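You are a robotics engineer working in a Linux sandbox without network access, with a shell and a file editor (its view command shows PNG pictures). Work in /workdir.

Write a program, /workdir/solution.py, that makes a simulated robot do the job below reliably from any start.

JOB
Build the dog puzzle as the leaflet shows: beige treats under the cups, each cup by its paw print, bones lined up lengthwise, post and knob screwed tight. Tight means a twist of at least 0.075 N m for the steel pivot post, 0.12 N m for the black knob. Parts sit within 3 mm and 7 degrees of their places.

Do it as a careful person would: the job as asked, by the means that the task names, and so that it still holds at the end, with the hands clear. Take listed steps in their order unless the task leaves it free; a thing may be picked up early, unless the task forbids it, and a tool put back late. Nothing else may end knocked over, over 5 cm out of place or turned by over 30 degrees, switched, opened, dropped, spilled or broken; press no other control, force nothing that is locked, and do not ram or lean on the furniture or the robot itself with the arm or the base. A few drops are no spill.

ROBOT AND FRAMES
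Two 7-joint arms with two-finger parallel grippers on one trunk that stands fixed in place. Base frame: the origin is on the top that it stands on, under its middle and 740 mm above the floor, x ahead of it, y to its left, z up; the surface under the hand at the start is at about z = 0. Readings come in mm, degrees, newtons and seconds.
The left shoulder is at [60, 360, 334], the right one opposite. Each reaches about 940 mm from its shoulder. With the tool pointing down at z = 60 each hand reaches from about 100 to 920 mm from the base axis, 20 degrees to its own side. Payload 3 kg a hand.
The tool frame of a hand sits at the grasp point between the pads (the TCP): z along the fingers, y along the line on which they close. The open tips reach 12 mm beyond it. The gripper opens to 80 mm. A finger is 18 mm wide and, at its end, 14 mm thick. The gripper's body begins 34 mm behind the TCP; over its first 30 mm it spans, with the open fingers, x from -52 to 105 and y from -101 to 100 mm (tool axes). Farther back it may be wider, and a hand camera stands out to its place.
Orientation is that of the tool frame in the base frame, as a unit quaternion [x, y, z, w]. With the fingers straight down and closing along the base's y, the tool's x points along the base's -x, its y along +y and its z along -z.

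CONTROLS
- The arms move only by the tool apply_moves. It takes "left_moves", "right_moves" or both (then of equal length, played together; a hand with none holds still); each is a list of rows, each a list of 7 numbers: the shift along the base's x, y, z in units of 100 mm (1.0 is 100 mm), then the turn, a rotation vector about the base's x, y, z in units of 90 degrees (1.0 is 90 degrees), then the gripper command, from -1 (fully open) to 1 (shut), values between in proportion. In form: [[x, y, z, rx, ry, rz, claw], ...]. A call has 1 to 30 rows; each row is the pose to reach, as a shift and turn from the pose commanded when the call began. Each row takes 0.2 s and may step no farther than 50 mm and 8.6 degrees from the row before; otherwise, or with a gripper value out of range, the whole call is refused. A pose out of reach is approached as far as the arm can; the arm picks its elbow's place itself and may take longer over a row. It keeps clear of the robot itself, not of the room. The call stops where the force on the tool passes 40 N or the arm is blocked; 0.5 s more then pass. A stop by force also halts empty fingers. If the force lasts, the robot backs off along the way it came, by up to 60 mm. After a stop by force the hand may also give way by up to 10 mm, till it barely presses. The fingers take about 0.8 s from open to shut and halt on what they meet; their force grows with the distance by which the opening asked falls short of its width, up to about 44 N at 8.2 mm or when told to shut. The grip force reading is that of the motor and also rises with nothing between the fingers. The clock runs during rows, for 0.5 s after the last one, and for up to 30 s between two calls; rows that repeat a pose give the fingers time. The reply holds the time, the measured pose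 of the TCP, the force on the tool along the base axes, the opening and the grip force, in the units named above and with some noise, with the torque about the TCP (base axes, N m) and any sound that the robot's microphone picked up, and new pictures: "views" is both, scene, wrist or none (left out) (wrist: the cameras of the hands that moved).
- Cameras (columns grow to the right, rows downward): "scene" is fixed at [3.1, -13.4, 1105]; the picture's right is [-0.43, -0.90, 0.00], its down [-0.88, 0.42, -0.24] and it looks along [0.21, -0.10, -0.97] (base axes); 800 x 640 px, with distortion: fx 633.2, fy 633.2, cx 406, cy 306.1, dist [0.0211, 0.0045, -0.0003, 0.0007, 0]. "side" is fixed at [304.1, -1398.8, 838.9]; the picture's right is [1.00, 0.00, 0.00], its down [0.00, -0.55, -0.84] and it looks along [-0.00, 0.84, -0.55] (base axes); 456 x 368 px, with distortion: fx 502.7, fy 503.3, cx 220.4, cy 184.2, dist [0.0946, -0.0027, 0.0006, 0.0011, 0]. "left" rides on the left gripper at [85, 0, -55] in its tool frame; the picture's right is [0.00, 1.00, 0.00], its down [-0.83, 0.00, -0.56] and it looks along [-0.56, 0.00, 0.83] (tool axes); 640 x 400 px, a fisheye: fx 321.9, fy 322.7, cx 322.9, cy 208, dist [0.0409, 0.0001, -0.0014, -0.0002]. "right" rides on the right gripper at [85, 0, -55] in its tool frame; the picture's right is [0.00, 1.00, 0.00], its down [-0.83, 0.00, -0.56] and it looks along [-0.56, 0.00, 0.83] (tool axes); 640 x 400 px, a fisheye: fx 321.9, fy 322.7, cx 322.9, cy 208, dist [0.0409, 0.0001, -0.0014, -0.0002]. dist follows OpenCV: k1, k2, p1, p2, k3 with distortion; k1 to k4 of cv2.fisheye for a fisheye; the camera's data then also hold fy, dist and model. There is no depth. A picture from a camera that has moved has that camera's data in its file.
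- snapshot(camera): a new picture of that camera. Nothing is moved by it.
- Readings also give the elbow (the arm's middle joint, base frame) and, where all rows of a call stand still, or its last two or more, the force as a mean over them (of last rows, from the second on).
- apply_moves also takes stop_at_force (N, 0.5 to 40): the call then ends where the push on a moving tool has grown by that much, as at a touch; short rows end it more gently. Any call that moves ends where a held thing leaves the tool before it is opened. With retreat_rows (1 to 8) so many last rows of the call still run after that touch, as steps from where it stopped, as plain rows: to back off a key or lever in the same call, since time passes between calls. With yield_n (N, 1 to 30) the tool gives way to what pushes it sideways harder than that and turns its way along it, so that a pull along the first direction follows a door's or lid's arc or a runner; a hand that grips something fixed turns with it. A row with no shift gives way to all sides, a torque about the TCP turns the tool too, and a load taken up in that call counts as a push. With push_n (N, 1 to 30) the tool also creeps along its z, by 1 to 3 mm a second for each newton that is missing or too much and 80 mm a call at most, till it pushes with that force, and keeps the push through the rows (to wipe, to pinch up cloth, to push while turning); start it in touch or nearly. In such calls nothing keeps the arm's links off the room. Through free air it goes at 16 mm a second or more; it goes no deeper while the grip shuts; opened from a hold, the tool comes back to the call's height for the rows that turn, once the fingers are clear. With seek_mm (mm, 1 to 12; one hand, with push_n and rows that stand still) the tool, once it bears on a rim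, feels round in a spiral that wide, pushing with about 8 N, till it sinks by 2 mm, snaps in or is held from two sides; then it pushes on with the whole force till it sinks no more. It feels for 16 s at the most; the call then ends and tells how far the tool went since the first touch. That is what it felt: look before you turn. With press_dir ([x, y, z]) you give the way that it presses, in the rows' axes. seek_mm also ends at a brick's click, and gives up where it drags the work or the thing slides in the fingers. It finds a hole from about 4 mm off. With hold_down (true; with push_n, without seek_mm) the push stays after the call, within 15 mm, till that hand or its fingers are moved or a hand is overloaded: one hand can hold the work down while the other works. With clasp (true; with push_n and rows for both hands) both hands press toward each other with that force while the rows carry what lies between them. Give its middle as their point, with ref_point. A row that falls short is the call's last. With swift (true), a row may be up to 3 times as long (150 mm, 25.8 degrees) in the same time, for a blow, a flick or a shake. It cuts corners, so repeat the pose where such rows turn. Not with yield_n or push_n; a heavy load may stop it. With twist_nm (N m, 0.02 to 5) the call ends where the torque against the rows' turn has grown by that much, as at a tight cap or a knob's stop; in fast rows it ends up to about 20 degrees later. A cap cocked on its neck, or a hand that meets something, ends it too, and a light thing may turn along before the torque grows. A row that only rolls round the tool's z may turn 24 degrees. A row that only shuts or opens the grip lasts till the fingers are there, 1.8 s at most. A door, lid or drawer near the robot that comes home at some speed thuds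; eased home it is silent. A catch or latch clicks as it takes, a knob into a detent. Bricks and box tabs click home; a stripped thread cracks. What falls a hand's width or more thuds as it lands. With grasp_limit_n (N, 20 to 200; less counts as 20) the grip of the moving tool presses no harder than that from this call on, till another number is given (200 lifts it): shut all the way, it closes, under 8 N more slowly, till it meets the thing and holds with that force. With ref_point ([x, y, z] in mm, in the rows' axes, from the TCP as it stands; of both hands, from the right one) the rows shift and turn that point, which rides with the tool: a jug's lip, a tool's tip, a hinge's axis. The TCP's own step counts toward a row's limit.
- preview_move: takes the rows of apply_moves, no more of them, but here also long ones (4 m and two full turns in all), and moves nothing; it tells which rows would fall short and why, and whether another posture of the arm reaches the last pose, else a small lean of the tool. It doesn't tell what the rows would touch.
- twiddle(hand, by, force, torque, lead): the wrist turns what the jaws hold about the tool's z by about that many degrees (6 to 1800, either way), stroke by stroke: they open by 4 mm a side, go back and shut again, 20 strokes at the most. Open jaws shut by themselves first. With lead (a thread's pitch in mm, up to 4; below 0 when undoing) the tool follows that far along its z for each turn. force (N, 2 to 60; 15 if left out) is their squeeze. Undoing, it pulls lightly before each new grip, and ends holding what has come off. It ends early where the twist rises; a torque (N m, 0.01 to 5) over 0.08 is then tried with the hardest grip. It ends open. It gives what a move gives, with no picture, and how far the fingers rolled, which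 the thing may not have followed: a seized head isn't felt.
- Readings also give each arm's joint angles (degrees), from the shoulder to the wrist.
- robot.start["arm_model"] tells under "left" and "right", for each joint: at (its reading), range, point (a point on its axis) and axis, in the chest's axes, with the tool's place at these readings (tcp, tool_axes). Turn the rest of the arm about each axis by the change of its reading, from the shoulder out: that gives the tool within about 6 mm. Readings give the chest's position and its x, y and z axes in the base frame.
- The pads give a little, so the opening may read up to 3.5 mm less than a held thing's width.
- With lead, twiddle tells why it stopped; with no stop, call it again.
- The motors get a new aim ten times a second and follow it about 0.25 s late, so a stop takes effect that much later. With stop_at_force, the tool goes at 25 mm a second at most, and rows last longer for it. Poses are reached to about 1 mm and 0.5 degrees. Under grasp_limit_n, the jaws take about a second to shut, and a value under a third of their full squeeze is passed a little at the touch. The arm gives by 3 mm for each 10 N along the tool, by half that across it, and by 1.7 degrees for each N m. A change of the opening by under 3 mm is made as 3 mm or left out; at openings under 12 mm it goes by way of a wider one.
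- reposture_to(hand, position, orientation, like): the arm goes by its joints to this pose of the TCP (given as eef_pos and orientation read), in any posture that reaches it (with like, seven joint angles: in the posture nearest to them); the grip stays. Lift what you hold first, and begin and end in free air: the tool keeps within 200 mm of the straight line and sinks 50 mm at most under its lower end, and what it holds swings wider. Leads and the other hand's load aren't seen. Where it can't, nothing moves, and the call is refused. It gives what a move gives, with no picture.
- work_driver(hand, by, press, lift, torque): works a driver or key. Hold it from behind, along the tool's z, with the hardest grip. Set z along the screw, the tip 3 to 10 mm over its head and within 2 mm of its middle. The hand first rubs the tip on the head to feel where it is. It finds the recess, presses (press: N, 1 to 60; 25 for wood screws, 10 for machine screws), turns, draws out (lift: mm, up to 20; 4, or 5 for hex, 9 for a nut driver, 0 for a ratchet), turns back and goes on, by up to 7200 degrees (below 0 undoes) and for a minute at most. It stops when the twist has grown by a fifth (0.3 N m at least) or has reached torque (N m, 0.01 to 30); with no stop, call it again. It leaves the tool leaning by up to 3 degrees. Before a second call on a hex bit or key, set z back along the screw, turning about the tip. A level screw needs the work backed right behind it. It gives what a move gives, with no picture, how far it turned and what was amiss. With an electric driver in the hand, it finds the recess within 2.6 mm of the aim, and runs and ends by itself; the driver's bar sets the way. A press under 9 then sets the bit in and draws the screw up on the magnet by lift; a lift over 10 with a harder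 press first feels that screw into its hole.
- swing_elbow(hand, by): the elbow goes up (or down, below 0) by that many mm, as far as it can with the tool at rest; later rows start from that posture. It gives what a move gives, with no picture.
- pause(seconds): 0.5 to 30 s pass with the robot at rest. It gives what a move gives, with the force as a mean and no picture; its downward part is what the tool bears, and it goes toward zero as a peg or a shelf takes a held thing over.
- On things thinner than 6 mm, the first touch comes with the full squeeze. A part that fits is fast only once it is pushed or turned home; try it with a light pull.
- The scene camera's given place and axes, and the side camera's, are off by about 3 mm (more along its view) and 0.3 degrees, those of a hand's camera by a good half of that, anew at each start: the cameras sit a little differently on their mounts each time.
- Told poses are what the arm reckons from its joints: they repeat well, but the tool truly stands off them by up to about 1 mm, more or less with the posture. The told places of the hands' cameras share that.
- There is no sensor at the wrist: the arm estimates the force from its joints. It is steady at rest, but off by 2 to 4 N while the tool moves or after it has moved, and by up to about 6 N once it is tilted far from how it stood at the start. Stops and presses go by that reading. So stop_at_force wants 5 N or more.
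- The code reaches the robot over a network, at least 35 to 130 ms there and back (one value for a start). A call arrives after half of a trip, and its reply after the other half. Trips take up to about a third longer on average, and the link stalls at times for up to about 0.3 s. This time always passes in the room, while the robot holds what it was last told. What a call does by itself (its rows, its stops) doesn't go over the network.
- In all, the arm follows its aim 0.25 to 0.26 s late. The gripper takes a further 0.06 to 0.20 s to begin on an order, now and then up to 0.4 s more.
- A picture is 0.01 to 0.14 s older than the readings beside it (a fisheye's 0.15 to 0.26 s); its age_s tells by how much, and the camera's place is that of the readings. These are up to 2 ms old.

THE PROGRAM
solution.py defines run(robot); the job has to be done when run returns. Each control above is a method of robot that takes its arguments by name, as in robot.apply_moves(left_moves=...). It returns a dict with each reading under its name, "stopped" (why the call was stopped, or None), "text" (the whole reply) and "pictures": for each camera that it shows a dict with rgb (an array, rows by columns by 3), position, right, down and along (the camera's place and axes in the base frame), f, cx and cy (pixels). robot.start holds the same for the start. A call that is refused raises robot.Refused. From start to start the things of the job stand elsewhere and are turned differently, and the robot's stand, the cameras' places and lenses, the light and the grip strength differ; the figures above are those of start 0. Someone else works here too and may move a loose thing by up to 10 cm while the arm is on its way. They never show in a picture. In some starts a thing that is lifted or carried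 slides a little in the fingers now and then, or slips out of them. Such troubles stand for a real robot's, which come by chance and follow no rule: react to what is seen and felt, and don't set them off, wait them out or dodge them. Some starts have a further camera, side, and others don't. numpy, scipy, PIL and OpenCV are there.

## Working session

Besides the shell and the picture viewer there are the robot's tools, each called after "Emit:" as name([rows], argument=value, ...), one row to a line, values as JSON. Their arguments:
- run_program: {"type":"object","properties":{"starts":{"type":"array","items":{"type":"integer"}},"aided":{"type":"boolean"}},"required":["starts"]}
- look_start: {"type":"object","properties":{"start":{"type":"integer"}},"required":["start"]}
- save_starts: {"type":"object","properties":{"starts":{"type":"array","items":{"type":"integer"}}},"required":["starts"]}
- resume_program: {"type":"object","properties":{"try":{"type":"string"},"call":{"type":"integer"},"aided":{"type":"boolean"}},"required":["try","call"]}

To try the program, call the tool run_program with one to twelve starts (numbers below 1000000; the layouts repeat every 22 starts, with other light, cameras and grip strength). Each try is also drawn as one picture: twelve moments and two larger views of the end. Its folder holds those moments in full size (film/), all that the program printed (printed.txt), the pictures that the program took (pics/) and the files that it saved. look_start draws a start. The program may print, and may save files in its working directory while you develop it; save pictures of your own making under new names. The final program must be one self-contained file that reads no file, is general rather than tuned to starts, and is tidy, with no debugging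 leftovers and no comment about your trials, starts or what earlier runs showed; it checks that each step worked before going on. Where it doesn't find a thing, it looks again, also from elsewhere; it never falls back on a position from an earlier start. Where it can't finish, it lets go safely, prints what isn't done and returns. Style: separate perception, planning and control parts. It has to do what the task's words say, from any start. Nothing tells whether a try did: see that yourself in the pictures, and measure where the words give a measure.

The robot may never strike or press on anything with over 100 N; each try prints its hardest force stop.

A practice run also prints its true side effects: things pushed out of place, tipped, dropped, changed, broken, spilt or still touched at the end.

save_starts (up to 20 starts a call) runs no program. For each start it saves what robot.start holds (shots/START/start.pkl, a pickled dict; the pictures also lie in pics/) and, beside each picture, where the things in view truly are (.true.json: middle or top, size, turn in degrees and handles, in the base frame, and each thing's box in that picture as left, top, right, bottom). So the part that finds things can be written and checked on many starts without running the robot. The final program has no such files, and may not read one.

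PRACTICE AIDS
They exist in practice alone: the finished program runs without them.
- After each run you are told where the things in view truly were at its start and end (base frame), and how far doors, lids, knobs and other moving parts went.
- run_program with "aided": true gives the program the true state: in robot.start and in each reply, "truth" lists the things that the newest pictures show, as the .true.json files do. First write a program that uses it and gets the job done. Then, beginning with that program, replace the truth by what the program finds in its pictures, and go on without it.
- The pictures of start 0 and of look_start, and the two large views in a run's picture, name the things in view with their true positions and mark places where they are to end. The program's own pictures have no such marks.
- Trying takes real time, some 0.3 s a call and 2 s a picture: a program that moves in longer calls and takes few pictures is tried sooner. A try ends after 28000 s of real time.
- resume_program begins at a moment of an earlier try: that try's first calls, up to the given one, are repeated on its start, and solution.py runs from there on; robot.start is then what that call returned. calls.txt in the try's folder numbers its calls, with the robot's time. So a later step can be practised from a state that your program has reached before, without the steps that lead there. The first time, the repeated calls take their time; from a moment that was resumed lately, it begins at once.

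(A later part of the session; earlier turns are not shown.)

View /workdir/tmp/a.jpg

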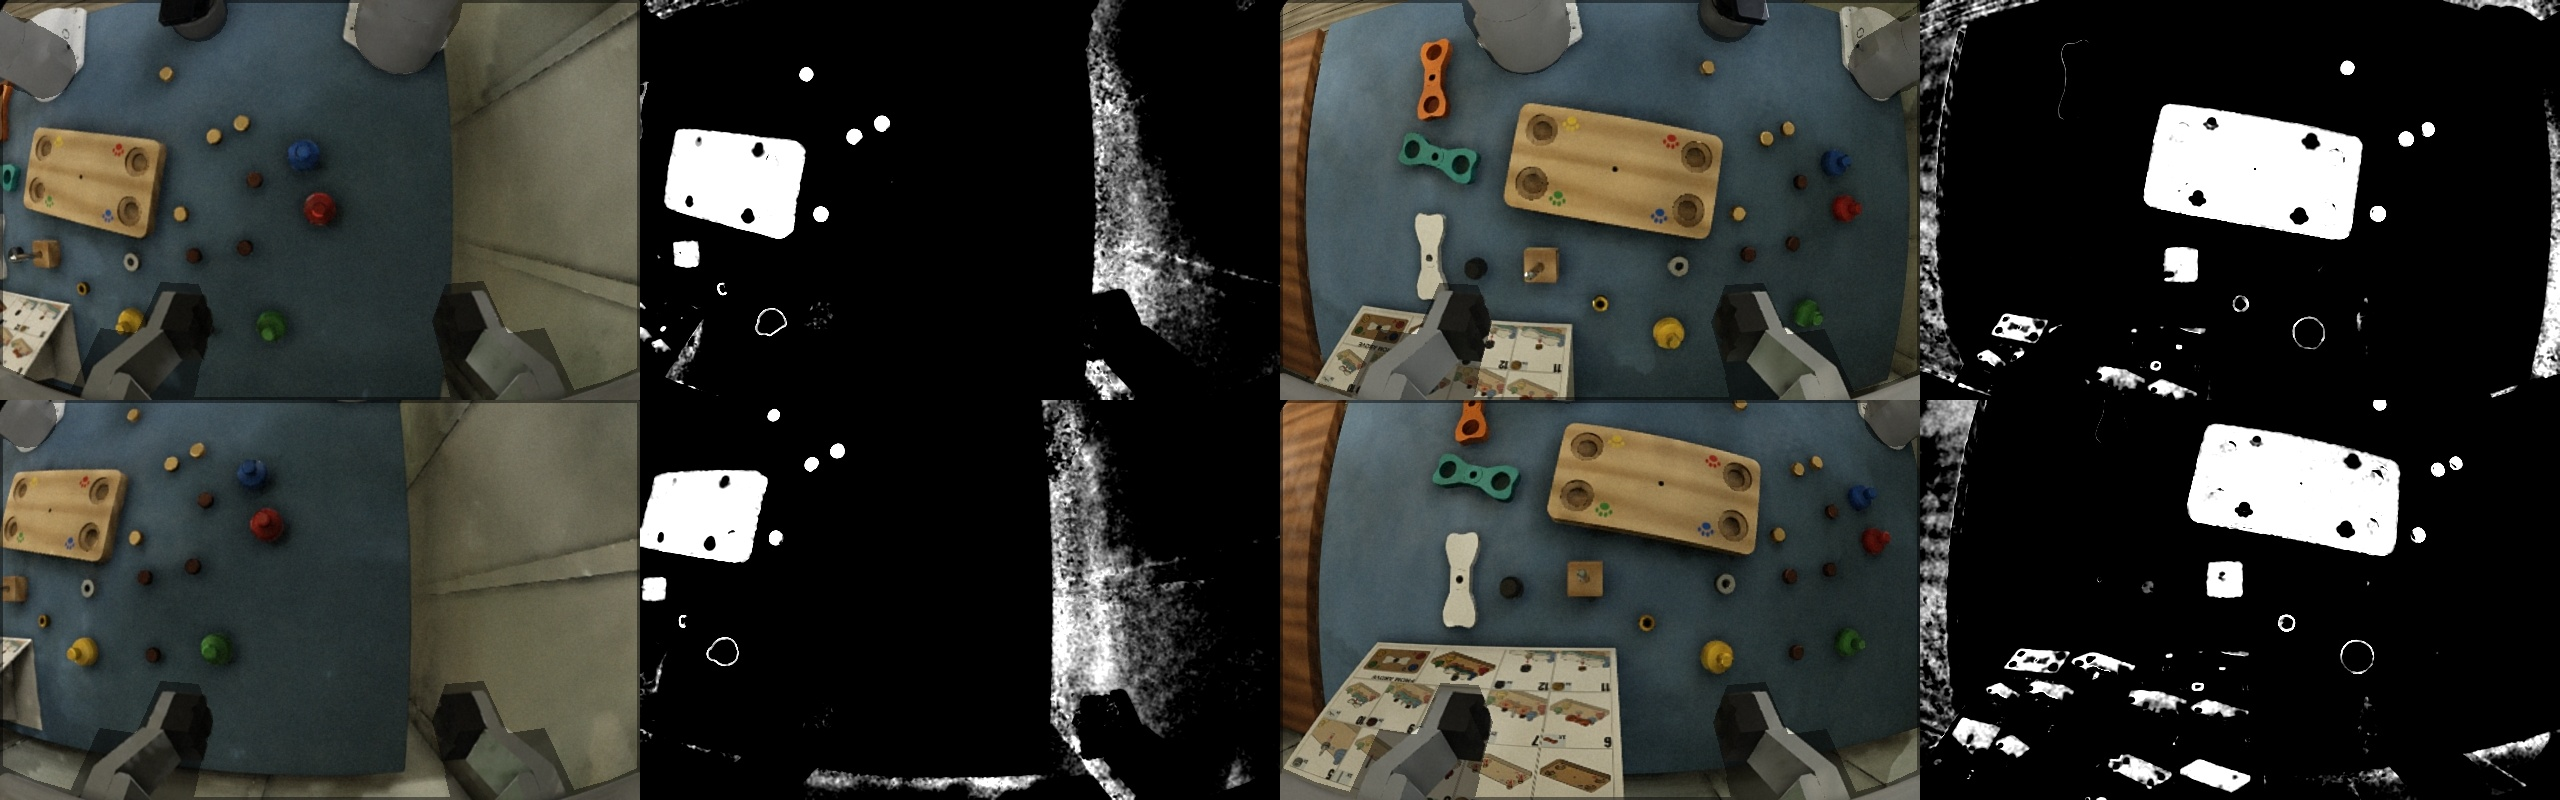

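```bash
cd /workdir && wc -l src/*.py && cat src/a_parts.py src/b_see.py
```

```text
  287 src/a_parts.py
  435 src/b_see.py
  170 src/c_kin.py
  400 src/d_plan.py
  183 src/e_control.py
  494 src/f_job.py
 1969 total
"""Build the dog puzzle of the leaflet with a two-armed robot.

The file has five parts: geometry and the catalogue of parts, perception,
planning, control, and the job itself.  Lengths are in mm, angles in degrees,
and a pose is a 4 x 4 matrix in the robot's base frame.
"""
import contextlib
import copy
import itertools
import re
from dataclasses import dataclass

import cv2
import numpy as np
from scipy.spatial.transform import Rotation

# =============================================================================
# Geometry and the catalogue of parts
# =============================================================================

UP = np.array([0.0, 0.0, 1.0])


def frame(place=(0, 0, 0), turn=(0, 0, 0)):
    """The pose with this origin and this rotation vector."""
    pose = np.eye(4)
    pose[:3, :3] = Rotation.from_rotvec(np.asarray(turn, float), degrees=True).as_matrix()
    pose[:3, 3] = place
    return pose


def upright(place, yaw=0.0):
    return frame(place, (0, 0, yaw))


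def shifted(pose, by):
    """The pose moved along the base's axes."""
    return frame(by) @ pose


def carry(pose, points):
    """Points given in the axes of a pose, in the axes that the pose is given in."""
    return np.asarray(points, float) @ pose[:3, :3].T + pose[:3, 3]


def raised(pose, by):
    return shifted(pose, by * UP)


def inverse(pose):
    return np.linalg.inv(pose)


def origin(pose):
    return pose[..., :3, 3]


def yaw_of(pose):
    return np.degrees(np.arctan2(pose[1, 0], pose[0, 0]))


def tilt_of(pose):
    return np.degrees(np.arccos(np.clip(pose[2, 2], -1, 1)))


def motion(pose, other):
    """The shift and the rotation vector, in the base's axes, that lead from one pose to the other."""
    return origin(other) - origin(pose), Rotation.from_matrix(other[:3, :3] @ pose[:3, :3].T).as_rotvec(degrees=True)


def between(pose, other, share):
    shift, turn = motion(pose, other)
    return frame(origin(pose) + share * shift, share * turn) @ frame(-origin(pose)) @ pose


def stepped(start, poses, step, turn):
    """The way from the start through the poses, in steps of at most this many mm and degrees."""
    way = []
    for pose in poses:
        shift, twist = motion(start, pose)
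        count = int(np.ceil(max(length(shift) / step, length(twist) / turn, 0.1)))
        way += [between(start, pose, (k + 1) / count) for k in range(count)]
        start = pose
    return way


def wrapped(angle, period=360.0):
    return (angle + period / 2) % period - period / 2


def length(vectors):
    return np.linalg.norm(vectors, axis=-1)


def unit(vectors):
    return vectors / (length(vectors)[..., None] + 1e-12)


def apart(pose, other):
    """The level distance between two poses."""
    return length(origin(pose)[..., :2] - origin(other)[..., :2])


def lattice(*axes):
    """All combinations of the values on these axes, one to a row."""
    return np.stack(np.meshgrid(*axes, indexing="ij"), -1).reshape(-1, len(axes)).astype(float)


def oval(middle, half_x, half_y, count):
    angle = np.linspace(0, 2 * np.pi, count, endpoint=False)
    return np.add(middle, np.stack([half_x * np.cos(angle), half_y * np.sin(angle)], 1))


def circle(radius, count=32, middle=(0, 0)):
    return oval(middle, radius, radius, count)


def mirrored(quarter, spacing):
    """The closed outline of which this is the quarter from +x round to +y, evenly sampled."""
    half = np.vstack([quarter, np.multiply(quarter, (-1, 1))[::-1]])
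    loop = np.vstack([half, -half, half[:1]])
    run = np.r_[0, np.cumsum(length(np.diff(loop, axis=0)))]
    at = np.linspace(0, run[-1], int(run[-1] / spacing), endpoint=False)
    return np.stack([np.interp(at, run, loop[:, 0]), np.interp(at, run, loop[:, 1])], 1)


def lifted(loop, z):
    return np.c_[loop, np.full(len(loop), float(z))]


def traced(loop, z):
    """The points of a level loop, with its direction at each of them."""
    return np.c_[lifted(loop, z), lifted(unit(np.roll(loop, -1, 0) - np.roll(loop, 1, 0)), 0)]


class Shape:
    """A solid that stands on its origin.  It knows its outline from above and its visible edges."""

    def __init__(self, outline, height, holes, period):
        self.outline, self.height, self.period = outline, height, period
        self.radius = length(outline).max()
        step = max(3.0, self.radius / 9)
        axis = np.arange(-np.ceil(self.radius / step), np.ceil(self.radius / step) + 1) * step
        cells = lattice(axis, axis)
        depth = self.depth(cells)
        for middle, radius in holes:
            depth = np.minimum(depth, length(cells - middle) - radius)
        outward = traced(outline, 0)[:, [4, 3]] * (1, -1)
        self.face = cells[depth > 1]
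        self.halo = np.vstack([outline + gap * outward for gap in (4, 7)])[::1 + len(outline) // 50]

    def depth(self, points):
        """How far inside the outline these points lie; below 0 outside."""
        loop = self.outline.astype(np.float32)
        return np.array([cv2.pointPolygonTest(loop, (float(x), float(y)), True) for x, y in points[:, :2]])


class Turned(Shape):
    """A solid of revolution: (radius, z) from its foot up, and the bore in its top."""

    def __init__(self, profile, bore=0.0):
        self.profile = np.array(profile, float)
        radii, heights = self.profile.T
        super().__init__(circle(radii.max()), heights[-1], [((0, 0), bore)] if bore else [], 0)
        self.bore, self.level = bore, heights[radii == radii.max()].mean()
        self.rims = np.vstack([traced(circle(r, 40), z) for r, z in self.profile]
                              + ([traced(circle(bore, 24), self.height)] if bore else []))
        levels = np.union1d(heights, np.arange(0, self.height, 8.0))
        self.skin = np.vstack([lifted(circle(self.radius_at(z), 16), z) for z in levels])
        self.rings = np.array([lifted(circle(r, 24), z) for r, z in self.profile])

    def radius_at(self, z):
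        return np.interp(z, self.profile[:, 1], self.profile[:, 0], left=0, right=0)

    def edges(self, eye):
        """Points and directions of the rims and flanks that show from this place."""
        lines = [self.rims]
        bearing, distance = np.arctan2(eye[1], eye[0]), length(eye[:2]) + 1e-6
        for (r0, z0), (r1, z1) in zip(self.profile[:-1], self.profile[1:]):
            graze = (r0 + (r1 - r0) / (z1 - z0) * (eye[2] - z0)) / distance
            if abs(graze) < 1:
                count = max(2, int((z1 - z0) / 3))
                share = (np.arange(count)[:, None] + 0.5) / count
                for angle in (bearing - np.arccos(graze), bearing + np.arccos(graze)):
                    low, high = (np.array([r * np.cos(angle), r * np.sin(angle), z]) for r, z in ((r0, z0), (r1, z1)))
                    lines.append(np.c_[low + share * (high - low), np.tile(unit(high - low), (count, 1))])
        lines = np.vstack(lines)
        sight = lines[:, None, :3] + unit(eye - lines[:, :3])[:, None] * np.arange(0.5, 50, 0.8)[:, None]
        return lines[~(length(sight[..., :2]) < self.radius_at(sight[..., 2]) - 0.15).any(1)]


class Slab(Shape):
    """A flat part: a quarter of its outline, its thickness, and the holes and prints on its top."""

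    def __init__(self, quarter, height, holes=(), prints=(), period=180):
        super().__init__(mirrored(quarter, max(3.0, np.max(quarter) / 24)), height, holes, period)
        self.level = height
        self.foot = traced(self.outline, 0)
        self.rings = np.array([lifted(self.outline, z) for z in (0, height)])
        loops = [self.outline, *(circle(radius, 32, middle) for middle, radius in holes), *prints]
        self.top = np.vstack([traced(loop, height) for loop in loops])
        cells = lattice(*(np.arange(-size // 10, size // 10 + 1) * 10 for size in self.outline.max(0)))
        self.skin = np.vstack([lifted(self.outline[::2], z) for z in (0, height / 2)]
                              + [lifted(self.outline, height), lifted(cells[self.depth(cells) > 3], height)])

    def edges(self, eye):
        outward = self.foot[:, [4, 3]] * (1, -1)
        facing = (unit(eye - self.foot[:, :3])[:, :2] * outward).sum(1) > 0.2
        return np.vstack([self.top, self.foot[facing][::3]])


@dataclass(frozen=True)
class Tint:
    """The ranges of a surface's hue, saturation and brightness; the last is counted from the table's."""
    hue: tuple
    saturation: tuple
    light: tuple = (-3, 3)


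@dataclass(frozen=True, eq=False)
class Kind:
    """A sort of part: its looks, how many there are, and how it is held."""
    name: str
    shape: Shape
    tint: Tint
    count: int = 1
    grip_width: float = 0.0     # between the pads
    tip_height: float = 0.0     # of the finger tips over the part's foot
    grip_force: float = 200.0


BOARD_TOP = 30.0
WELLS = lattice((-122, 122), (-42, 42))
PAWS = lattice((-78, 78), (-58, 58))
PAW_PAD = np.array([0, -5.2])
PAW_TOES = ((-10.2, 2.2), (-3.8, 7.5), (3.8, 7.5), (10.2, 2.2))
PAW_PRINTS = ([oval(paw + PAW_PAD, 6.9, 5.7, 16) for paw in PAWS]
              + [oval(paw + toe, 2.6, 3.6, 8) for paw in PAWS for toe in PAW_TOES])
POCKETS = np.array([(-51.0, 0.0), (51.0, 0.0)])

BOARD_QUARTER = [(162, 0), *(circle(14, 24, (148, 68))[:7]), (0, 82)]
BOARD_HOLES = [((0, 0), 4.0), *((well, 25.5) for well in WELLS)]
BONE_QUARTER = [(72.5, 0), (75, 12), (75.5, 19), (74, 23), (70, 26), (62, 28.5), (52, 29), (20, 17), (0, 17)]
BONE_BORE = ((0, 0), 6.5)
LOBE, LOBE_WIDTH = 57.0, 55.0       # where a bone is widest

BARE_BOARD = Slab(BOARD_QUARTER, BOARD_TOP, BOARD_HOLES)
PRINTED_BOARD = Slab(BOARD_QUARTER, BOARD_TOP, BOARD_HOLES, PAW_PRINTS)
TREAT = Turned([(10.9, 0), (12.4, 1.7), (12.4, 12.3), (10.2, 14.5)])
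CUP = Turned([(25, 0), (25, 15.8), (22, 24.2), (11, 31.7), (11, 48), (8, 51.3)])
TREAT_BONE = Slab(BONE_QUARTER, 20, [BONE_BORE, *((pocket, 16.0) for pocket in POCKETS)])

WOOD = Tint((57, 77), (0.15, 0.7), (-0.7, 1.5))
BOARD = Kind("board", BARE_BOARD, WOOD)
BLOCK = Kind("post's block", Slab([(25, 0), (25, 25), (0, 25)], 34.5, period=90), WOOD)
POST = Kind("post", Turned([(4, 0), (4, 11.9), (6, 13.6), (6, 98.2), (4, 99.8), (4, 108.3)]), WOOD, 1, 12, 72)
BEIGE = Kind("beige treat", TREAT, Tint((62, 81), (0.25, 0.8), (-0.45, 1.5)), 4, 25, 4, 20)
BROWN = Kind("brown treat", TREAT, Tint((34, 57), (0.25, 0.72), (-1.7, -0.1)), 4, 25, 4, 20)
CUPS = (Kind("red cup", CUP, Tint((23, 41), (0.64, 2.5)), 1, 22, 33),
        Kind("yellow cup", CUP, Tint((73, 90), (0.64, 2.5)), 1, 22, 33),
        Kind("green cup", CUP, Tint((120, 160), (0.28, 1.5)), 1, 22, 33),
        Kind("blue cup", CUP, Tint((232, 256), (0.5, 2.0)), 1, 22, 33))
SPACER = Kind("spacer", Turned([(16, 0), (16, 14)], 6.3), Tint((0, 360), (0, 0.13), (-0.4, 1.5)), 1, 32, 3)
COLLAR = Kind("collar", Turned([(12, 0), (12, 14)], 6.3), Tint((62, 92), (0.33, 1.6), (-2.2, 2)), 1, 24, 3)
KNOB = Kind("knob", Turned([(16.6, 0), (16.6, 21.3), (11.7, 29)]), Tint((0, 360), (0, 0.19), (-2.5, -0.25)), 1, 33, 4)
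ORANGE = Kind("orange bone", TREAT_BONE, Tint((50, 68), (0.42, 1.3), (-0.5, 1.5)), 1, 34, 5)
TEAL = Kind("teal bone", TREAT_BONE, Tint((195, 220), (0.2, 1.3), (-0.7, 1.5)), 1, 34, 5)
WHITE = Kind("white bone", Slab(BONE_QUARTER, 14, [BONE_BORE]), Tint((0, 360), (0, 0.16), (0.3, 2.0)), 1, 34, 3)
LOOSE_KINDS = (ORANGE, TEAL, WHITE, BLOCK, *CUPS, BEIGE, BROWN, SPACER, COLLAR, KNOB)

POST_IN_BLOCK = 6.2     # the height of its lower end
POST_TOP = 126.5        # when it is screwed in
THREAD_PITCH = 1.25


@dataclass(eq=False)
class Part:
    """One part, where it was last seen, and how convincingly."""
    kind: Kind
    pose: np.ndarray
    score: float = 1.0

    @property
    def skin(self):
        return carry(self.pose, self.kind.shape.skin)


# =============================================================================
# Perception
# =============================================================================

TABLE_CHROMA = np.array([-0.13, -0.22])     # of the blue table in white light
TABLE_AREA = np.array([(-40.0, -800.0), (740.0, 800.0)])
OPPONENT = np.array([[1 / 3, 1 / 3, 1 / 3], [0.707, -0.707, 0], [0.408, 0.408, -0.816]], np.float32).T
NO_MOUNT_ERROR = np.zeros(6)
FAR = 3000.0


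def sample(image, pixels):
    """The image's values at these (column, row) places; 0 outside it."""
    flat = np.asarray(pixels, np.float32).reshape(-1, 2)
    rows = -(-len(flat) // 1024)
    grid = np.resize(flat, (max(rows, 1), 1024, 2))
    values = cv2.remap(image, grid, None, cv2.INTER_LINEAR)
    return values.reshape(-1, *image.shape[2:])[:len(flat)].reshape(*np.shape(pixels)[:-1], *image.shape[2:])


def within(values, limits, softness):
    """1 inside the limits, falling softly to 0 outside them."""
    return np.clip(np.minimum(values - limits[0], limits[1] - values) / softness + 0.5, 0, 1)


class View:
    """One picture: its lens, its colours, and how far each pixel sees before a known thing is in the way."""

    def __init__(self, picture, mount=NO_MOUNT_ERROR, cast=None):
        self.told = np.eye(4)
        self.told[:3, :3] = Rotation.from_matrix(
            np.array([picture["right"], picture["down"], picture["along"]]).T).as_matrix()
        self.told[:3, 3] = picture["position"]
        self.remount(mount)
        self.focal = np.array([picture["f"], picture.get("fy", picture["f"])])
        self.middle = np.array([picture["cx"], picture["cy"]])
        self.bend = np.asarray(picture.get("dist", np.zeros(5)), float)
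        self.fisheye = picture.get("model") == "fisheye"
        rgb = np.asarray(picture["rgb"], np.float32)
        self.sharp = cv2.GaussianBlur(rgb, (0, 0), 0.7) @ OPPONENT
        self.logs = np.log(cv2.GaussianBlur(rgb, (0, 0), 1.0) + 6) @ OPPONENT
        self.grain = np.median(self.contrast(self.sharp[::4, 2:], self.sharp[::4, :-2]))
        self.clear = np.zeros(rgb.shape[:2], np.float32)
        self.clear[3:-3, 3:-3] = FAR
        self.cast = cast
        self._colours = None

    def remount(self, mount):
        """Correct the camera's told place by a shift and a turn in its own axes."""
        self.mount = np.array(mount, float)
        self.pose = self.told @ frame(mount[:3], mount[3:])
        self.eye = origin(self.pose)

    def project(self, points):
        local = (points - self.eye) @ self.pose[:3, :3]
        radial = length(local[..., :2]) + 1e-9
        if self.fisheye:
            angle = np.arctan2(radial, local[..., 2])
            spread = angle * np.polyval([*self.bend[::-1], 1], angle ** 2)
        else:
            slope = radial / np.maximum(local[..., 2], 1)
            spread = slope * np.polyval([self.bend[1], self.bend[0], 1], np.minimum(slope ** 2, 2))
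        return local[..., :2] * (spread / radial)[..., None] * self.focal + self.middle

    def scale(self, points):
        """Pixels to a millimetre at these points."""
        return self.focal[0] / length(points - self.eye)
< truncated lines 363-441 >
... (steps[1:-1] / span) ** 2)
        best = merit.argmax(1) + 1
        before, peak, after = (slope[np.arange(len(lines)), best + k] for k in (-1, 0, 1))
        offsets = steps[best] + np.clip(0.25 * (before - after) / np.minimum(before - 2 * peak + after, -1e-9), -1, 1)
        return pixels + offsets[:, None] * normals, normals, offsets, merit.max(1) / max(self.grain, 0.012)

    def visible_edges(self, shape, pose):
        """The edges of a shape that this view can show, in the shape's own axes, and their share of all."""
        lines = shape.edges(carry(inverse(pose), self.eye))
        shown = self.shows(carry(pose, lines[:, :3]))
        return lines[shown], shown.mean()


@dataclass
class Fit:
    pose: np.ndarray
    support: float      # the share of the edges in view that the picture bears out
    shown: float        # the share of the edges that is in view


def placed_lines(pose, lines):
    return np.c_[carry(pose, lines[:, :3]), lines[:, 3:] @ pose[:3, :3].T]


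def align(views, shape, guess, slack, reaches=(3, 2, 1, 1), mount_slack=NO_MOUNT_ERROR):
    """Move a shape till its edges lie on those in the pictures.

    The slack says how far off the guess may be, along and about the shape's own
    axes.  With a mount slack, the views' common mounting error is solved for too.
    """
    sigma = np.r_[slack, mount_slack].astype(float)
    loose = np.flatnonzero(sigma)
    state, mounts = np.zeros(12), [view.mount for view in views]

    def settle(values):
        if np.any(mount_slack):
            for view, mount in zip(views, mounts):
                view.remount(mount + values[6:])
        return guess @ frame(values[:3], values[3:6])

    def misses(values):
        pose = settle(values)
        return np.concatenate([((view.project(carry(pose, points)) - found) * normals).sum(1)
                               for view, points, found, normals in matches])

    for reach in reaches:
        pose, matches, trust = settle(state), [], []
        for view in views:
            lines, _ = view.visible_edges(shape, pose)
            if len(lines) > 5:
                found, normals, _, strength = view.find_edges(placed_lines(pose, lines), reach)
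                matches.append((view, lines[:, :3], found, normals))
                trust.append(np.clip((strength - 1.5) / 6, 0, 1))
        if not matches:
            return Fit(guess, 0.0, 0.0)
        for _ in range(4):
            miss = misses(state)
            slopes = np.stack([(misses(state + 0.01 * np.eye(12)[k]) - miss) / 0.01 for k in loose], 1)
            weights = np.concatenate(trust) / (1 + (miss / max(0.6, 0.3 * reach)) ** 2)
            normal = slopes.T @ (slopes * weights[:, None]) + np.diag(sigma[loose] ** -2)
            state[loose] -= np.linalg.solve(normal, slopes.T @ (weights * miss) + state[loose] / sigma[loose] ** 2)
    return check_fit(views, shape, settle(state))


def check_fit(views, shape, pose):
    """How well the pictures bear out a shape at this pose."""
    agreeing, shares = [np.zeros(0)], []
    for view in views:
        lines, share = view.visible_edges(shape, pose)
        shares.append(share)
        if len(lines) > 5:
            lines = placed_lines(pose, lines)
            _, _, offsets, strength = view.find_edges(lines, 1)
            agreeing.append((strength > 3) & (abs(offsets) < np.maximum(1.0, 0.6 * view.scale(lines[:, :3]))))
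    agreeing = np.concatenate(agreeing)
    return Fit(pose, agreeing.sum() / max(len(agreeing), 12), float(np.mean(shares)))


def spot(view, like, kind, area, foot, most):
    """Poses in the area at which a patch of the kind's colour has the kind's outline, the best first."""
    shape = kind.shape
    cell = 1.5 if shape.radius < 40 else 3.0
    area = area + np.array([[-1], [1]]) * (shape.radius + 10)
    like, seen = view.plan(like, area, foot + shape.level, cell)
    stride = int(np.ceil(shape.radius / 12 / cell))
    seeds = np.argwhere(cv2.GaussianBlur(like, (0, 0), 8 / cell)[::stride, ::stride] > 0.15) * stride * cell + area[0]
    layers = np.dstack([like, seen.astype(np.float32)])

    def merits(guesses):
        turn = np.exp(1j * np.radians(guesses[:, 2:]))
        means = []
        for points in (shape.face, shape.halo):
            spots = turn * (points @ (1, 1j)) + ((guesses[:, :2] - area[0]) @ (1, 1j))[:, None]
            means.append(sample(layers, np.stack([spots.imag, spots.real], -1) / cell).mean(1).T)
        (face, face_seen), (halo, halo_seen) = means
        return face / np.maximum(face_seen, 0.75) - (halo + 0.3 * (1 - halo_seen))

    if not len(seeds):
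        return []
    yaws = np.arange(0, shape.period, 10) if shape.period else [0]
    guesses = np.vstack([lifted(seeds, yaw) for yaw in yaws])
    scores = np.concatenate([merits(chunk) for chunk in np.array_split(guesses, 1 + len(guesses) // 2000)])
    nudges = lattice((-1, 0, 1), (-1, 0, 1), (-1, 0, 1) if shape.period else (0,))
    found = []
    while len(found) < most and scores.max() > 0.2:
        best = guesses[scores.argmax()]
        for step in (3, 3, 2, 1, 1):
            trials = best + step * nudges
            best = trials[merits(trials).argmax()]
        found.append(Part(kind, upright((best[0], best[1], foot), best[2]), merits(best[None])[0]))
        scores[scores.argmax()] = 0
        scores[length(guesses[:, :2] - best[:2]) < 1.5 * shape.radius] = 0
    return found


def match_silhouette(view, like, shape, pose, reach):
    """Slide a small part over its support till its silhouette covers the like pixels best.  Returns the merit and the pose."""
    rings = view.project(carry(pose, shape.rings))
    middle = carry(pose, shape.height / 2 * UP)
    rim, span = (int(np.clip(size * view.scale(middle), 2, 50)) for size in (5, reach))
    corner = np.floor(rings.min((0, 1))).astype(int) - rim - 2
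    size = np.minimum(np.ptp(rings, axis=(0, 1)).astype(int), 400) + 2 * rim + 6
    face = np.zeros(size[::-1], np.uint8)
    for piece in zip(rings, rings[1:]):
        cv2.fillConvexPoly(face, cv2.convexHull(np.rint(8 * (np.vstack(piece) - corner)).astype(np.int32)), 1, shift=3)
    halo = (cv2.distanceTransform(1 - face, cv2.DIST_L2, 3) <= rim + 1) - cv2.dilate(face, np.ones((3, 3)))
    pixels = lattice(*(np.arange(-span, count + span) for count in size[::-1]))[:, ::-1] + corner
    seen = sample(view.clear, pixels) > length(middle - view.eye)
    layers = [layer.reshape(size[::-1] + 2 * span).astype(np.float32) for layer in (sample(like, pixels) * seen, seen)]
    (inside, inside_seen), (outside, outside_seen) = (
        [cv2.matchTemplate(layer, (mask / mask.sum()).astype(np.float32), cv2.TM_CCORR) for layer in layers] for mask in (face, halo))
    _, merit, _, best = cv2.minMaxLoc(inside / np.maximum(inside_seen, 0.75) - outside - 0.3 * (1 - outside_seen))
    slopes = view.project(middle + np.eye(3)[:2]) - view.project(middle)
    return merit, shifted(pose, (*np.linalg.solve(slopes.T, np.subtract(best, span)), 0))


def hollow(view, part):
    """Whether the middle of a round part's top is clearly darker than the ring round it."""
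    middle, ring = (sample(view.logs, view.project(carry(part.pose, lifted(circle(radius), part.kind.shape.height))))
                    for radius in (2.5, 8.7))
    return ring[:, 0].mean() - middle[:, 0].mean() > 0.3


def sight(view, kind, area=TABLE_AREA, foot=0.0):
    """The parts of a kind in this view, found by their colour and borne out by their edges."""
    shape, parts = kind.shape, []
    slack = (5, 5, 2, 0.3, 0.3, 5) if kind is BOARD else (5, 5, 0, 0, 0, 5 if shape.period else 0)
    like = view.likeness(kind.tint).astype(np.float32)
    for part in spot(view, like, kind, area, foot, kind.count + 1):
        if shape.radius < 40:
            part.score, part.pose = match_silhouette(view, like, shape, part.pose, 10)
        fit = align([view], shape, part.pose, slack, (12, 8, 5, 3, 1) if kind is BOARD else (3, 2, 1))
        part = Part(kind, upright((*origin(fit.pose)[:2], foot), yaw_of(fit.pose)), part.score * fit.support)
        if part.score > 0.25 and (shape.period or kind in CUPS or hollow(view, part) == bool(shape.bore)):
            parts.append(part)
    return sorted(parts, key=lambda part: -part.score)


def around(pose, reach):
    return origin(pose)[:2] + np.array([[-reach], [reach]])


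def overlap(part, other):
    """Whether two sightings claim the same place."""
    return any(a.kind.shape.depth(carry(inverse(a.pose), origin(b.pose))[None])[0] > -5
               for a, b in ((part, other), (other, part)))


def measure_held(view, shape, tool, hold):
    """Where a part is between the fingers.  It may have slid down since it was taken, or swung about the pads."""
    slack = (0.6, 0.3, 2.5, 0.3, 1.0, 0.5 if shape.period else 0)
    fit = align([view], shape, tool @ hold, slack)
    guesses = [tool @ hold @ frame(-6 * UP), *(tool @ frame(turn=(0, swing, 0)) @ hold for swing in (-13, -6, 6, 13))]
    others = [align([view], shape, guess, np.multiply(slack, 1.5)) for guess in guesses if fit.support < 0.5]
    return max([fit, *others], key=lambda other: other.support + 0.15 * (other is fit))


def calibrate(views, board):
    """Solve for a hand camera's mounting error from views of the board at several turns of the wrist."""
    slack, mount_slack = (5, 5, 0.3, 0.3, 0.3, 3), (2, 2, 3, 0.3, 0.3, 0.3)
    pose = align(views, BARE_BOARD, board, slack, (8, 5, 3), mount_slack).pose
    pose = max((pose, pose @ upright((0, 0, 0), 180)), key=lambda pose: check_fit(views, PRINTED_BOARD, pose).support)
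    return align(views, PRINTED_BOARD, pose, slack, (2, 1, 1), mount_slack)


def read_paws(views, board):
    """The cups in the order of the wells, as the colours of the paw prints beside the wells tell."""
    gaps = np.zeros((len(PAWS), len(CUPS)))
    for view, (k, paw) in itertools.product(views, enumerate(PAWS)):
        pad = carry(board, lifted(circle(2.5, 8, paw + PAW_PAD), BOARD_TOP))
        if view.shows(pad).all():
            hue = np.median(sample(view.colours[0].astype(np.float32), view.project(pad)))
            gaps[k] += [abs(wrapped(hue - np.mean(cup.tint.hue))) for cup in CUPS]
    order = min(itertools.permutations(range(len(CUPS))), key=lambda order: gaps[range(len(PAWS)), order].sum())
    return [CUPS[k] for k in order]


def find_surroundings(views, board):
    """The table's left edge, and points on the leaflet, which leans back from where the table is lost from sight."""
    cell, area = 5.0, np.array([(150.0, -950.0), (780.0, 950.0)])
    xs, ys = (np.arange(low, high, cell) for low, high in area.T)
    table, seen = np.max([view.plan(view.colours[3], area, 0, cell) for view in views], 0)
    bare = (table > 0.5) | (seen == 0) & (xs > 450)[:, None]
    bare = cv2.morphologyEx(bare.astype(np.uint8), cv2.MORPH_OPEN, np.ones((4, 4)))
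    corners = (carry(board, lifted(BARE_BOARD.outline, 0))[:, :2] - area[0]) / cell
    cv2.fillConvexPoly(bare, np.rint(corners[:, ::-1]).astype(np.int32), 1)
    bare = cv2.morphologyEx(bare, cv2.MORPH_CLOSE, np.ones((21, 21))) > 0
    across = np.flatnonzero(bare[xs < 450].mean(0) > 0.5)
    bare[xs < 450] = True
    foot = np.array([(xs[np.argmin(bare[:, k])] - cell, ys[k]) for k in across[::2] if not bare[xs < 680, k].all()])
    lean = np.tan(np.radians(28))
    leaflet = [lifted(foot.reshape(-1, 2) + (z * lean, 0), z) for z in np.arange(0, 275, 15)]
    return ys[across[-1]], np.vstack(leaflet)


class World:
    """What is known of the table: the board, the loose parts, the fitted parts and the things round them."""

    def __init__(self, board, left_edge, leaflet):
        self.board = Part(BOARD, board)
        self.left_edge, self.leaflet = left_edge, leaflet
        self.loose, self.fitted = [], []
        self.post_in_block = True

    def move(self, part, pose):
        """Note where a part of the puzzle is now.  The board takes the fitted parts along; the others can only turn."""
        if part is self.board:
            change = upright((*origin(pose)[:2], 0), yaw_of(pose)) @ inverse(part.pose)
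            for other in (part, *self.fitted):
                other.pose = change @ other.pose
        else:
            part.pose = upright(origin(part.pose), yaw_of(pose))

    def standing_posts(self):
        return [Part(POST, raised(part.pose, POST_IN_BLOCK))
                for part in self.loose if part.kind is BLOCK and self.post_in_block]

    def parts(self):
        return [self.board, *self.fitted, *self.loose, *self.standing_posts()]

    def built(self, kind):
        return next(part for part in (self.board, *self.fitted) if part.kind is kind)

    def best(self, kind):
        """The most convincing loose parts of a kind, as many as there can be."""
        if kind is POST:
            return [Part(POST, raised(block.pose, POST_IN_BLOCK)) for block in self.best(BLOCK)]
        left = kind.count - sum(part.kind is kind for part in self.fitted)
        return sorted((part for part in self.loose if part.kind is kind), key=lambda part: -part.score)[:left]

    def forget(self, part):
        self.loose = [other for other in self.loose if other is not part]

    def take(self, part):
        self.forget(part)
        self.post_in_block &= part.kind is not POST

    def put_back(self, part):
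        if part.kind is POST:
            self.post_in_block = True
        else:
            self.loose.append(part)

    def look_for(self, view, expected):
        """The part that a close view shows for an expected one, or None."""
        for part in self.loose:
            part.score /= 2 if apart(part.pose, expected.pose) < 1 else 1
        self.observe(view, around(expected.pose, 130))
        return min(self.best(expected.kind), key=lambda part: apart(part.pose, expected.pose), default=None)

    def observe(self, view, area=TABLE_AREA):
        """Bring the loose parts in an area up to date with a view."""
        table = view.colours[3]
        view = view.without([self.leaflet, self.board.skin, *(part.skin for part in self.fitted)])
        seen = []
        for part in sorted((part for kind in LOOSE_KINDS for part in sight(view, kind, area)), key=lambda p: -p.score):
            behind_leaflet = length(self.leaflet[:, :2] - origin(part.pose)[:2]).min(initial=FAR) < 12
            if not behind_leaflet and not any(overlap(part, other) for other in seen):
                seen.append(part)
        for old in list(self.loose):
            face = carry(old.pose, lifted(old.kind.shape.face, old.kind.shape.level))
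            rivals = [new for new in seen if overlap(old, new)]
            gone = view.shows(face).mean() > 0.7 and sample(table, view.project(face)).mean() > 0.6
            if gone or any(new.score > (0.6 if new.kind is old.kind else 0.9) * old.score for new in rivals):
                self.forget(old)
            else:
                seen = [new for new in seen if new not in rivals]
        self.loose += seen
```

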